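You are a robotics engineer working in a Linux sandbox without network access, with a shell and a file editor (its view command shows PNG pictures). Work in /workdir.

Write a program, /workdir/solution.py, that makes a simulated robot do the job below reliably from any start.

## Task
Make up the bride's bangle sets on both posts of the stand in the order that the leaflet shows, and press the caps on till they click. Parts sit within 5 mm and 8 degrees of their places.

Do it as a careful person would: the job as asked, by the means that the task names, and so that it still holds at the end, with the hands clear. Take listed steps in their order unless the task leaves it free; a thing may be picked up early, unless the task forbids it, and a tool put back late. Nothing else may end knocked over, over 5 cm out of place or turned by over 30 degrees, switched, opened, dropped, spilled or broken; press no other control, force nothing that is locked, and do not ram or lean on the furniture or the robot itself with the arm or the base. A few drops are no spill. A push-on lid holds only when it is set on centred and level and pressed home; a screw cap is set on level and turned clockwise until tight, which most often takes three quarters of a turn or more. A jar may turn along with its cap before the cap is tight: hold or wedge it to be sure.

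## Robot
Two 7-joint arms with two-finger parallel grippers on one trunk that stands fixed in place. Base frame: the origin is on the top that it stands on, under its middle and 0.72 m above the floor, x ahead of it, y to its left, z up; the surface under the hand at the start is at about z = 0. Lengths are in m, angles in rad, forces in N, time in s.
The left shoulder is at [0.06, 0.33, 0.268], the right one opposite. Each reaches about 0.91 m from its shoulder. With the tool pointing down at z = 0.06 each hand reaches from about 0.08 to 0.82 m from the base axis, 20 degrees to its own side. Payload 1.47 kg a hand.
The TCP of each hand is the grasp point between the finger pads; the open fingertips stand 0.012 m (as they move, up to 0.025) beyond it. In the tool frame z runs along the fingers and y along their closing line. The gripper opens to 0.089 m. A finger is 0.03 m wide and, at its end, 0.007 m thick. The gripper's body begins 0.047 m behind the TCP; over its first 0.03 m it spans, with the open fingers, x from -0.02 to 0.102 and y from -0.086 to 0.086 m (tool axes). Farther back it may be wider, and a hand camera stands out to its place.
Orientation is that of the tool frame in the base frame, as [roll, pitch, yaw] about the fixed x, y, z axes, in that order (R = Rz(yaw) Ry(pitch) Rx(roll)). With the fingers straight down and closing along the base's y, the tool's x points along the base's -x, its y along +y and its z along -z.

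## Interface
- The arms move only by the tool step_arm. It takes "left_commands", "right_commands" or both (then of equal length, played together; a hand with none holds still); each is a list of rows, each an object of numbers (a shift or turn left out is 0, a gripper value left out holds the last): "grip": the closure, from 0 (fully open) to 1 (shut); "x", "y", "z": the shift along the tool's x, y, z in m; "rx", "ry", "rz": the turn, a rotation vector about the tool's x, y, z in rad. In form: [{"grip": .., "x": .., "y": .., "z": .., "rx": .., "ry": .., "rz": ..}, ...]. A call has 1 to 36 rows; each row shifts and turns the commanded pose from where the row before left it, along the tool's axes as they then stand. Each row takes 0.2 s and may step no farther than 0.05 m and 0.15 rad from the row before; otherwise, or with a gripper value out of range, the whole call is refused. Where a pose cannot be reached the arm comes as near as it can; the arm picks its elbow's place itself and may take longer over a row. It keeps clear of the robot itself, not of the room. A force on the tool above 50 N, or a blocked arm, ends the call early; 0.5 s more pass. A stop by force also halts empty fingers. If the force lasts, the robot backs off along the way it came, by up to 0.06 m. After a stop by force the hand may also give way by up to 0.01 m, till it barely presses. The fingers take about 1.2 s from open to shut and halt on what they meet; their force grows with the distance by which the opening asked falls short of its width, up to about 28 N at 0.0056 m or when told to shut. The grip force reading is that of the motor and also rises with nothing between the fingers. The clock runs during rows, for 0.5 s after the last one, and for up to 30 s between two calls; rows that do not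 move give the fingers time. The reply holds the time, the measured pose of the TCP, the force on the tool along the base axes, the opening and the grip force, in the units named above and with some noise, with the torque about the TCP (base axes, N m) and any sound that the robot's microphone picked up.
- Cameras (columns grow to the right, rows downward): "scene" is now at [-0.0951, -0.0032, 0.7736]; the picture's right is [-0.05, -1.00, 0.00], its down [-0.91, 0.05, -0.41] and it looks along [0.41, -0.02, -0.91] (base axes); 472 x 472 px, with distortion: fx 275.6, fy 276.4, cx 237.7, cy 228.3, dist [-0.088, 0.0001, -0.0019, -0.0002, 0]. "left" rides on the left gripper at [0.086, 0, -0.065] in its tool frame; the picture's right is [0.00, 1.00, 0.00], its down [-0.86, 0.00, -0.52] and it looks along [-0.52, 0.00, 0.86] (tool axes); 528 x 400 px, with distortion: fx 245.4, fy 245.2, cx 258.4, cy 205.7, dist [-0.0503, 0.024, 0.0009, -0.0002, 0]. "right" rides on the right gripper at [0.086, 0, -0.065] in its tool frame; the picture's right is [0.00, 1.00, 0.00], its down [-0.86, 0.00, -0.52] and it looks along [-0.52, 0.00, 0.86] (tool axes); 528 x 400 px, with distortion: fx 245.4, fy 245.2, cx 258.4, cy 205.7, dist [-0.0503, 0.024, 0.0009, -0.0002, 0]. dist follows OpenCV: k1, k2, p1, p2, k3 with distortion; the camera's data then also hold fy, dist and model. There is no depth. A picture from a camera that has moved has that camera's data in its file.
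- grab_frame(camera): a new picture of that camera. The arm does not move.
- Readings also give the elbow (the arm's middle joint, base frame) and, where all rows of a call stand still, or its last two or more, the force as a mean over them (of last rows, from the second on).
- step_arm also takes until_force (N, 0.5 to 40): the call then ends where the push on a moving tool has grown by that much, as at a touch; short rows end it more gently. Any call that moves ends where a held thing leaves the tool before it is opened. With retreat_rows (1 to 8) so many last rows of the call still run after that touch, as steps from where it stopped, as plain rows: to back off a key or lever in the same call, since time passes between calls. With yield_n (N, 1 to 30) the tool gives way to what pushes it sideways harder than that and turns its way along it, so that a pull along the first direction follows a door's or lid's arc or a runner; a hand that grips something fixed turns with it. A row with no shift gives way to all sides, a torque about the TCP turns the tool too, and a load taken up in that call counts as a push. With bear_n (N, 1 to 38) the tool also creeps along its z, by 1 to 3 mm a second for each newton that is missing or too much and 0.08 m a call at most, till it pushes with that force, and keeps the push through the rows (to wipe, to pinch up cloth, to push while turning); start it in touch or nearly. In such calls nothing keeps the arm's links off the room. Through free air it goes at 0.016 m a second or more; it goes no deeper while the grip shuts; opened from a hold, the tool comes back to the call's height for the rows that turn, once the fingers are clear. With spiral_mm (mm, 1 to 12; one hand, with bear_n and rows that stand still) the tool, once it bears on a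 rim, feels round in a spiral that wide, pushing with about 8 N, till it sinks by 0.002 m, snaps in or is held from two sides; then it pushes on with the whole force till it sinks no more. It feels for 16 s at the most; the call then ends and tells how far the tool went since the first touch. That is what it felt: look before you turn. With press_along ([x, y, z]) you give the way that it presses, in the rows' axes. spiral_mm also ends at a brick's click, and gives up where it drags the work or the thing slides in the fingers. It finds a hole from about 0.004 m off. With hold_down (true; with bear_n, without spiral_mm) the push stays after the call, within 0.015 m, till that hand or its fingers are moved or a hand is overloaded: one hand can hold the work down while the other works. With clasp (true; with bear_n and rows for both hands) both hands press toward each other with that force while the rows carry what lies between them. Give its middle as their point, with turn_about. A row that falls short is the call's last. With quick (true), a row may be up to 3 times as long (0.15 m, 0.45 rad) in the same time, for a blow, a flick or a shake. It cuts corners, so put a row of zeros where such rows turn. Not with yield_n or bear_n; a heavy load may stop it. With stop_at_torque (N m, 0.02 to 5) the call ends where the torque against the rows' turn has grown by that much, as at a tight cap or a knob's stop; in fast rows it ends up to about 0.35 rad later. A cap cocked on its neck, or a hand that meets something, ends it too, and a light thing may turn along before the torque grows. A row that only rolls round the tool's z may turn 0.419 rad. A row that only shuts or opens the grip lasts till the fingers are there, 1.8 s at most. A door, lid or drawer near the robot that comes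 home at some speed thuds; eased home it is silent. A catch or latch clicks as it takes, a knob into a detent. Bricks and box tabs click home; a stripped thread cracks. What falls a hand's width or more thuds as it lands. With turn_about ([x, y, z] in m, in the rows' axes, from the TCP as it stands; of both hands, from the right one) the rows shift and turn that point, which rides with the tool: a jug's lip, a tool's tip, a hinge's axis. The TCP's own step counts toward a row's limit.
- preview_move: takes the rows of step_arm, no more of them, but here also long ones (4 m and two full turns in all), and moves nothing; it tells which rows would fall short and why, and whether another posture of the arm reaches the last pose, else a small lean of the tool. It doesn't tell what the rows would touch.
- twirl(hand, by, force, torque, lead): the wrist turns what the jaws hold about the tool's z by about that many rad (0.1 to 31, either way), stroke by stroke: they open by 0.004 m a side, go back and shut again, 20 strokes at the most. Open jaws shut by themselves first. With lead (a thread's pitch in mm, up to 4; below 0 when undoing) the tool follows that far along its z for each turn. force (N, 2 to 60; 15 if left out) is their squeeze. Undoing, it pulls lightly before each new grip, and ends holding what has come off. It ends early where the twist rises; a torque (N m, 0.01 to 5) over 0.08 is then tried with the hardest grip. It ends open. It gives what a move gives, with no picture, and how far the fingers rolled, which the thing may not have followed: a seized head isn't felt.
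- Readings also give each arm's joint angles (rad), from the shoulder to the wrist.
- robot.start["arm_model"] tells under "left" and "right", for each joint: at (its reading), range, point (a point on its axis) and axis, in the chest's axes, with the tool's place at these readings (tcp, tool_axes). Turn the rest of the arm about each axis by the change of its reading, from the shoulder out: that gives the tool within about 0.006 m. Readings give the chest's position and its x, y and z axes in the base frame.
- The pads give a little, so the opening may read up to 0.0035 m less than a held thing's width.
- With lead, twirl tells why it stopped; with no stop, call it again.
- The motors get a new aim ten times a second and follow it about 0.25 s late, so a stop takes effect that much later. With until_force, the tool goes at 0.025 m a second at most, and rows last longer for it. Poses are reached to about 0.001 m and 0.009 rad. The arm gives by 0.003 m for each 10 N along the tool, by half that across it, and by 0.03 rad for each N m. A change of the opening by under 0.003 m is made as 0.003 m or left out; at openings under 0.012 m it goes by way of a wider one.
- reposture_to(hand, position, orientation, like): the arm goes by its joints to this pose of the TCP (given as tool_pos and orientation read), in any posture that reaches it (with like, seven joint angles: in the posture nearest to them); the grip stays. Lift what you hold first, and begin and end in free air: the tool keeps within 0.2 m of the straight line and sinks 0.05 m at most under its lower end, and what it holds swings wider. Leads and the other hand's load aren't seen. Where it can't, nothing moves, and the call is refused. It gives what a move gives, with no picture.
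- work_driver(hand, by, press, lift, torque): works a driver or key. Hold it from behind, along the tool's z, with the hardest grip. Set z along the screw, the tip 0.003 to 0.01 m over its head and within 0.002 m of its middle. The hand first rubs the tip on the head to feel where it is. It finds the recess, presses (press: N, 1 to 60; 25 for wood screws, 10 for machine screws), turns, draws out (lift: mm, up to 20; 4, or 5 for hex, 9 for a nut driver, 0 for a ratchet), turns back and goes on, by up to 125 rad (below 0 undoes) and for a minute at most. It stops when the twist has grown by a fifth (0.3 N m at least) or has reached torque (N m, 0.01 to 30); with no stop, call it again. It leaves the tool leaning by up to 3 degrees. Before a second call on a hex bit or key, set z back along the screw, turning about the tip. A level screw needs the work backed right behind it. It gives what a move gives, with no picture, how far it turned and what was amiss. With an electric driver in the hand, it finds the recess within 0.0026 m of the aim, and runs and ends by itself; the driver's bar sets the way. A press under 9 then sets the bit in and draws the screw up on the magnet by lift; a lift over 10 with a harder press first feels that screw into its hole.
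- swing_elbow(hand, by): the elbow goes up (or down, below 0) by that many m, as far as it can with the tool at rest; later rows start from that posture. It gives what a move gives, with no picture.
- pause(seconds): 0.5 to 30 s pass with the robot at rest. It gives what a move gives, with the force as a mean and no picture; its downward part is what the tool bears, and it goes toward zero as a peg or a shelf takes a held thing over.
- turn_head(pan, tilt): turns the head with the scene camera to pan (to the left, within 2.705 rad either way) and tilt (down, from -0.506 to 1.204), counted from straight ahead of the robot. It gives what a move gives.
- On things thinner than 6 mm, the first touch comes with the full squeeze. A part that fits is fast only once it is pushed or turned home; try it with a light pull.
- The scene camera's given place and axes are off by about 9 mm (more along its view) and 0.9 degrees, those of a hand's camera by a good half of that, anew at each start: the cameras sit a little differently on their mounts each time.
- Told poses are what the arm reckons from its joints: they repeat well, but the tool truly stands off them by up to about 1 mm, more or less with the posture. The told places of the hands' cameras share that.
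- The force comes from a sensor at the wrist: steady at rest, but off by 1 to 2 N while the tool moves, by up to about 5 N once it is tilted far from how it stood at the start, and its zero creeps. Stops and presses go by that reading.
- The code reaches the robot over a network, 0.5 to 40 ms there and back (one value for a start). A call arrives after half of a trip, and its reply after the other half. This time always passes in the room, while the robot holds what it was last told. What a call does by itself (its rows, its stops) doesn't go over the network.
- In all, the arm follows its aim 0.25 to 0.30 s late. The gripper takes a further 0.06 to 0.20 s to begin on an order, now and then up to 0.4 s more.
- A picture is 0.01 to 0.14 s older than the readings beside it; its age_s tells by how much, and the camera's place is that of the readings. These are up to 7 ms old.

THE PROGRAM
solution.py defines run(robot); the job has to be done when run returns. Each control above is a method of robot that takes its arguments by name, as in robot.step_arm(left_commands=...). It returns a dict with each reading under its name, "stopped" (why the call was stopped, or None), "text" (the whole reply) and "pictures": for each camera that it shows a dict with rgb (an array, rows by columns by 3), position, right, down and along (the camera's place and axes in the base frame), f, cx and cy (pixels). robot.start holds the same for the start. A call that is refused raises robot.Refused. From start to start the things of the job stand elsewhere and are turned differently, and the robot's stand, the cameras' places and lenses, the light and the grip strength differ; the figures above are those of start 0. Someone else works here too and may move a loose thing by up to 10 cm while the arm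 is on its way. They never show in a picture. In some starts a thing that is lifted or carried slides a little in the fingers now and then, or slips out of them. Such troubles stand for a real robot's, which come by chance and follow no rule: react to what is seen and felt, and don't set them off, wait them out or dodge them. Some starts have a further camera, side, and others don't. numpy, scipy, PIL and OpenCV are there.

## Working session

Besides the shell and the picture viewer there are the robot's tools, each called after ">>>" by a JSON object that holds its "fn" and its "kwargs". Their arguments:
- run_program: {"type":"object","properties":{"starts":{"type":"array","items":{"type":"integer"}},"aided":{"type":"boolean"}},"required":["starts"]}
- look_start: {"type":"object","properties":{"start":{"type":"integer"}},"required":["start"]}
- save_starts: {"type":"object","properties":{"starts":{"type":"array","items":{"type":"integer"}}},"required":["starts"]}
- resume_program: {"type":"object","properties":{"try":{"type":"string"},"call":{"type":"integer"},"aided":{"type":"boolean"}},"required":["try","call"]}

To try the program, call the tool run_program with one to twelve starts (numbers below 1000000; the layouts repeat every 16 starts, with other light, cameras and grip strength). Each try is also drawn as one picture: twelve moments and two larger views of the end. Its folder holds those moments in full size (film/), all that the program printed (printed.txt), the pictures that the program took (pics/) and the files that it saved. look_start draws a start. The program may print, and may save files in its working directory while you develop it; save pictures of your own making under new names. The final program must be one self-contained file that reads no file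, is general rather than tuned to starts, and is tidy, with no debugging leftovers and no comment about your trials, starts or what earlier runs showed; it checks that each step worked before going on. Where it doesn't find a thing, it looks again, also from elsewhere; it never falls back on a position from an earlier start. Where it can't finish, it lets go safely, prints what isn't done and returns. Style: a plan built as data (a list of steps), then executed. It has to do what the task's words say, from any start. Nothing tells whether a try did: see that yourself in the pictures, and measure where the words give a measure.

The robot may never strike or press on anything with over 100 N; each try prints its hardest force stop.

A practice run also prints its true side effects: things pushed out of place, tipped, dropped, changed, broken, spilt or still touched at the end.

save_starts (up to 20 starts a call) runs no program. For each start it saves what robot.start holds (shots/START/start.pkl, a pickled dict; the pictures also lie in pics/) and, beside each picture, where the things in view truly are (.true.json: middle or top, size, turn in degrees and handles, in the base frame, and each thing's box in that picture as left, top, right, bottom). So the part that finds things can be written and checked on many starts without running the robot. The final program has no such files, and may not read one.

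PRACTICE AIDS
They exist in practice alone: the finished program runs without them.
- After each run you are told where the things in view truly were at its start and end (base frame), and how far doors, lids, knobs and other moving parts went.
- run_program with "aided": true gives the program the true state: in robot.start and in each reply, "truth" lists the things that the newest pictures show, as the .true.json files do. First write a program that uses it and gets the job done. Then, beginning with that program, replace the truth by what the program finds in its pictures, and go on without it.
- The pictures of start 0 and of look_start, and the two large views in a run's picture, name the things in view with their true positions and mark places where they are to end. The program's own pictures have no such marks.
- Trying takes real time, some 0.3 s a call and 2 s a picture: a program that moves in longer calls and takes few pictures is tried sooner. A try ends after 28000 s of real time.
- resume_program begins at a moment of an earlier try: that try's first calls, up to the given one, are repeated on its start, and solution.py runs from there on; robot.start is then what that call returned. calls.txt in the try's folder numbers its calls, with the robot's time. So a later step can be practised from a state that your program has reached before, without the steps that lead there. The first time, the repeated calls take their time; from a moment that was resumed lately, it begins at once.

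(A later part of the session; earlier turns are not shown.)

View /workdir/v/s.jpg

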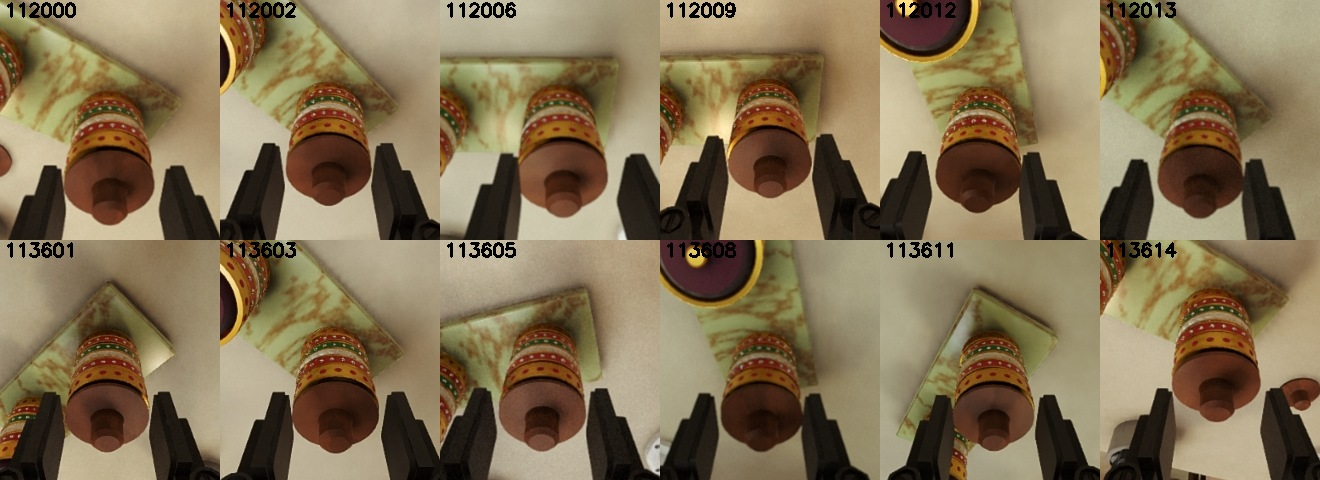

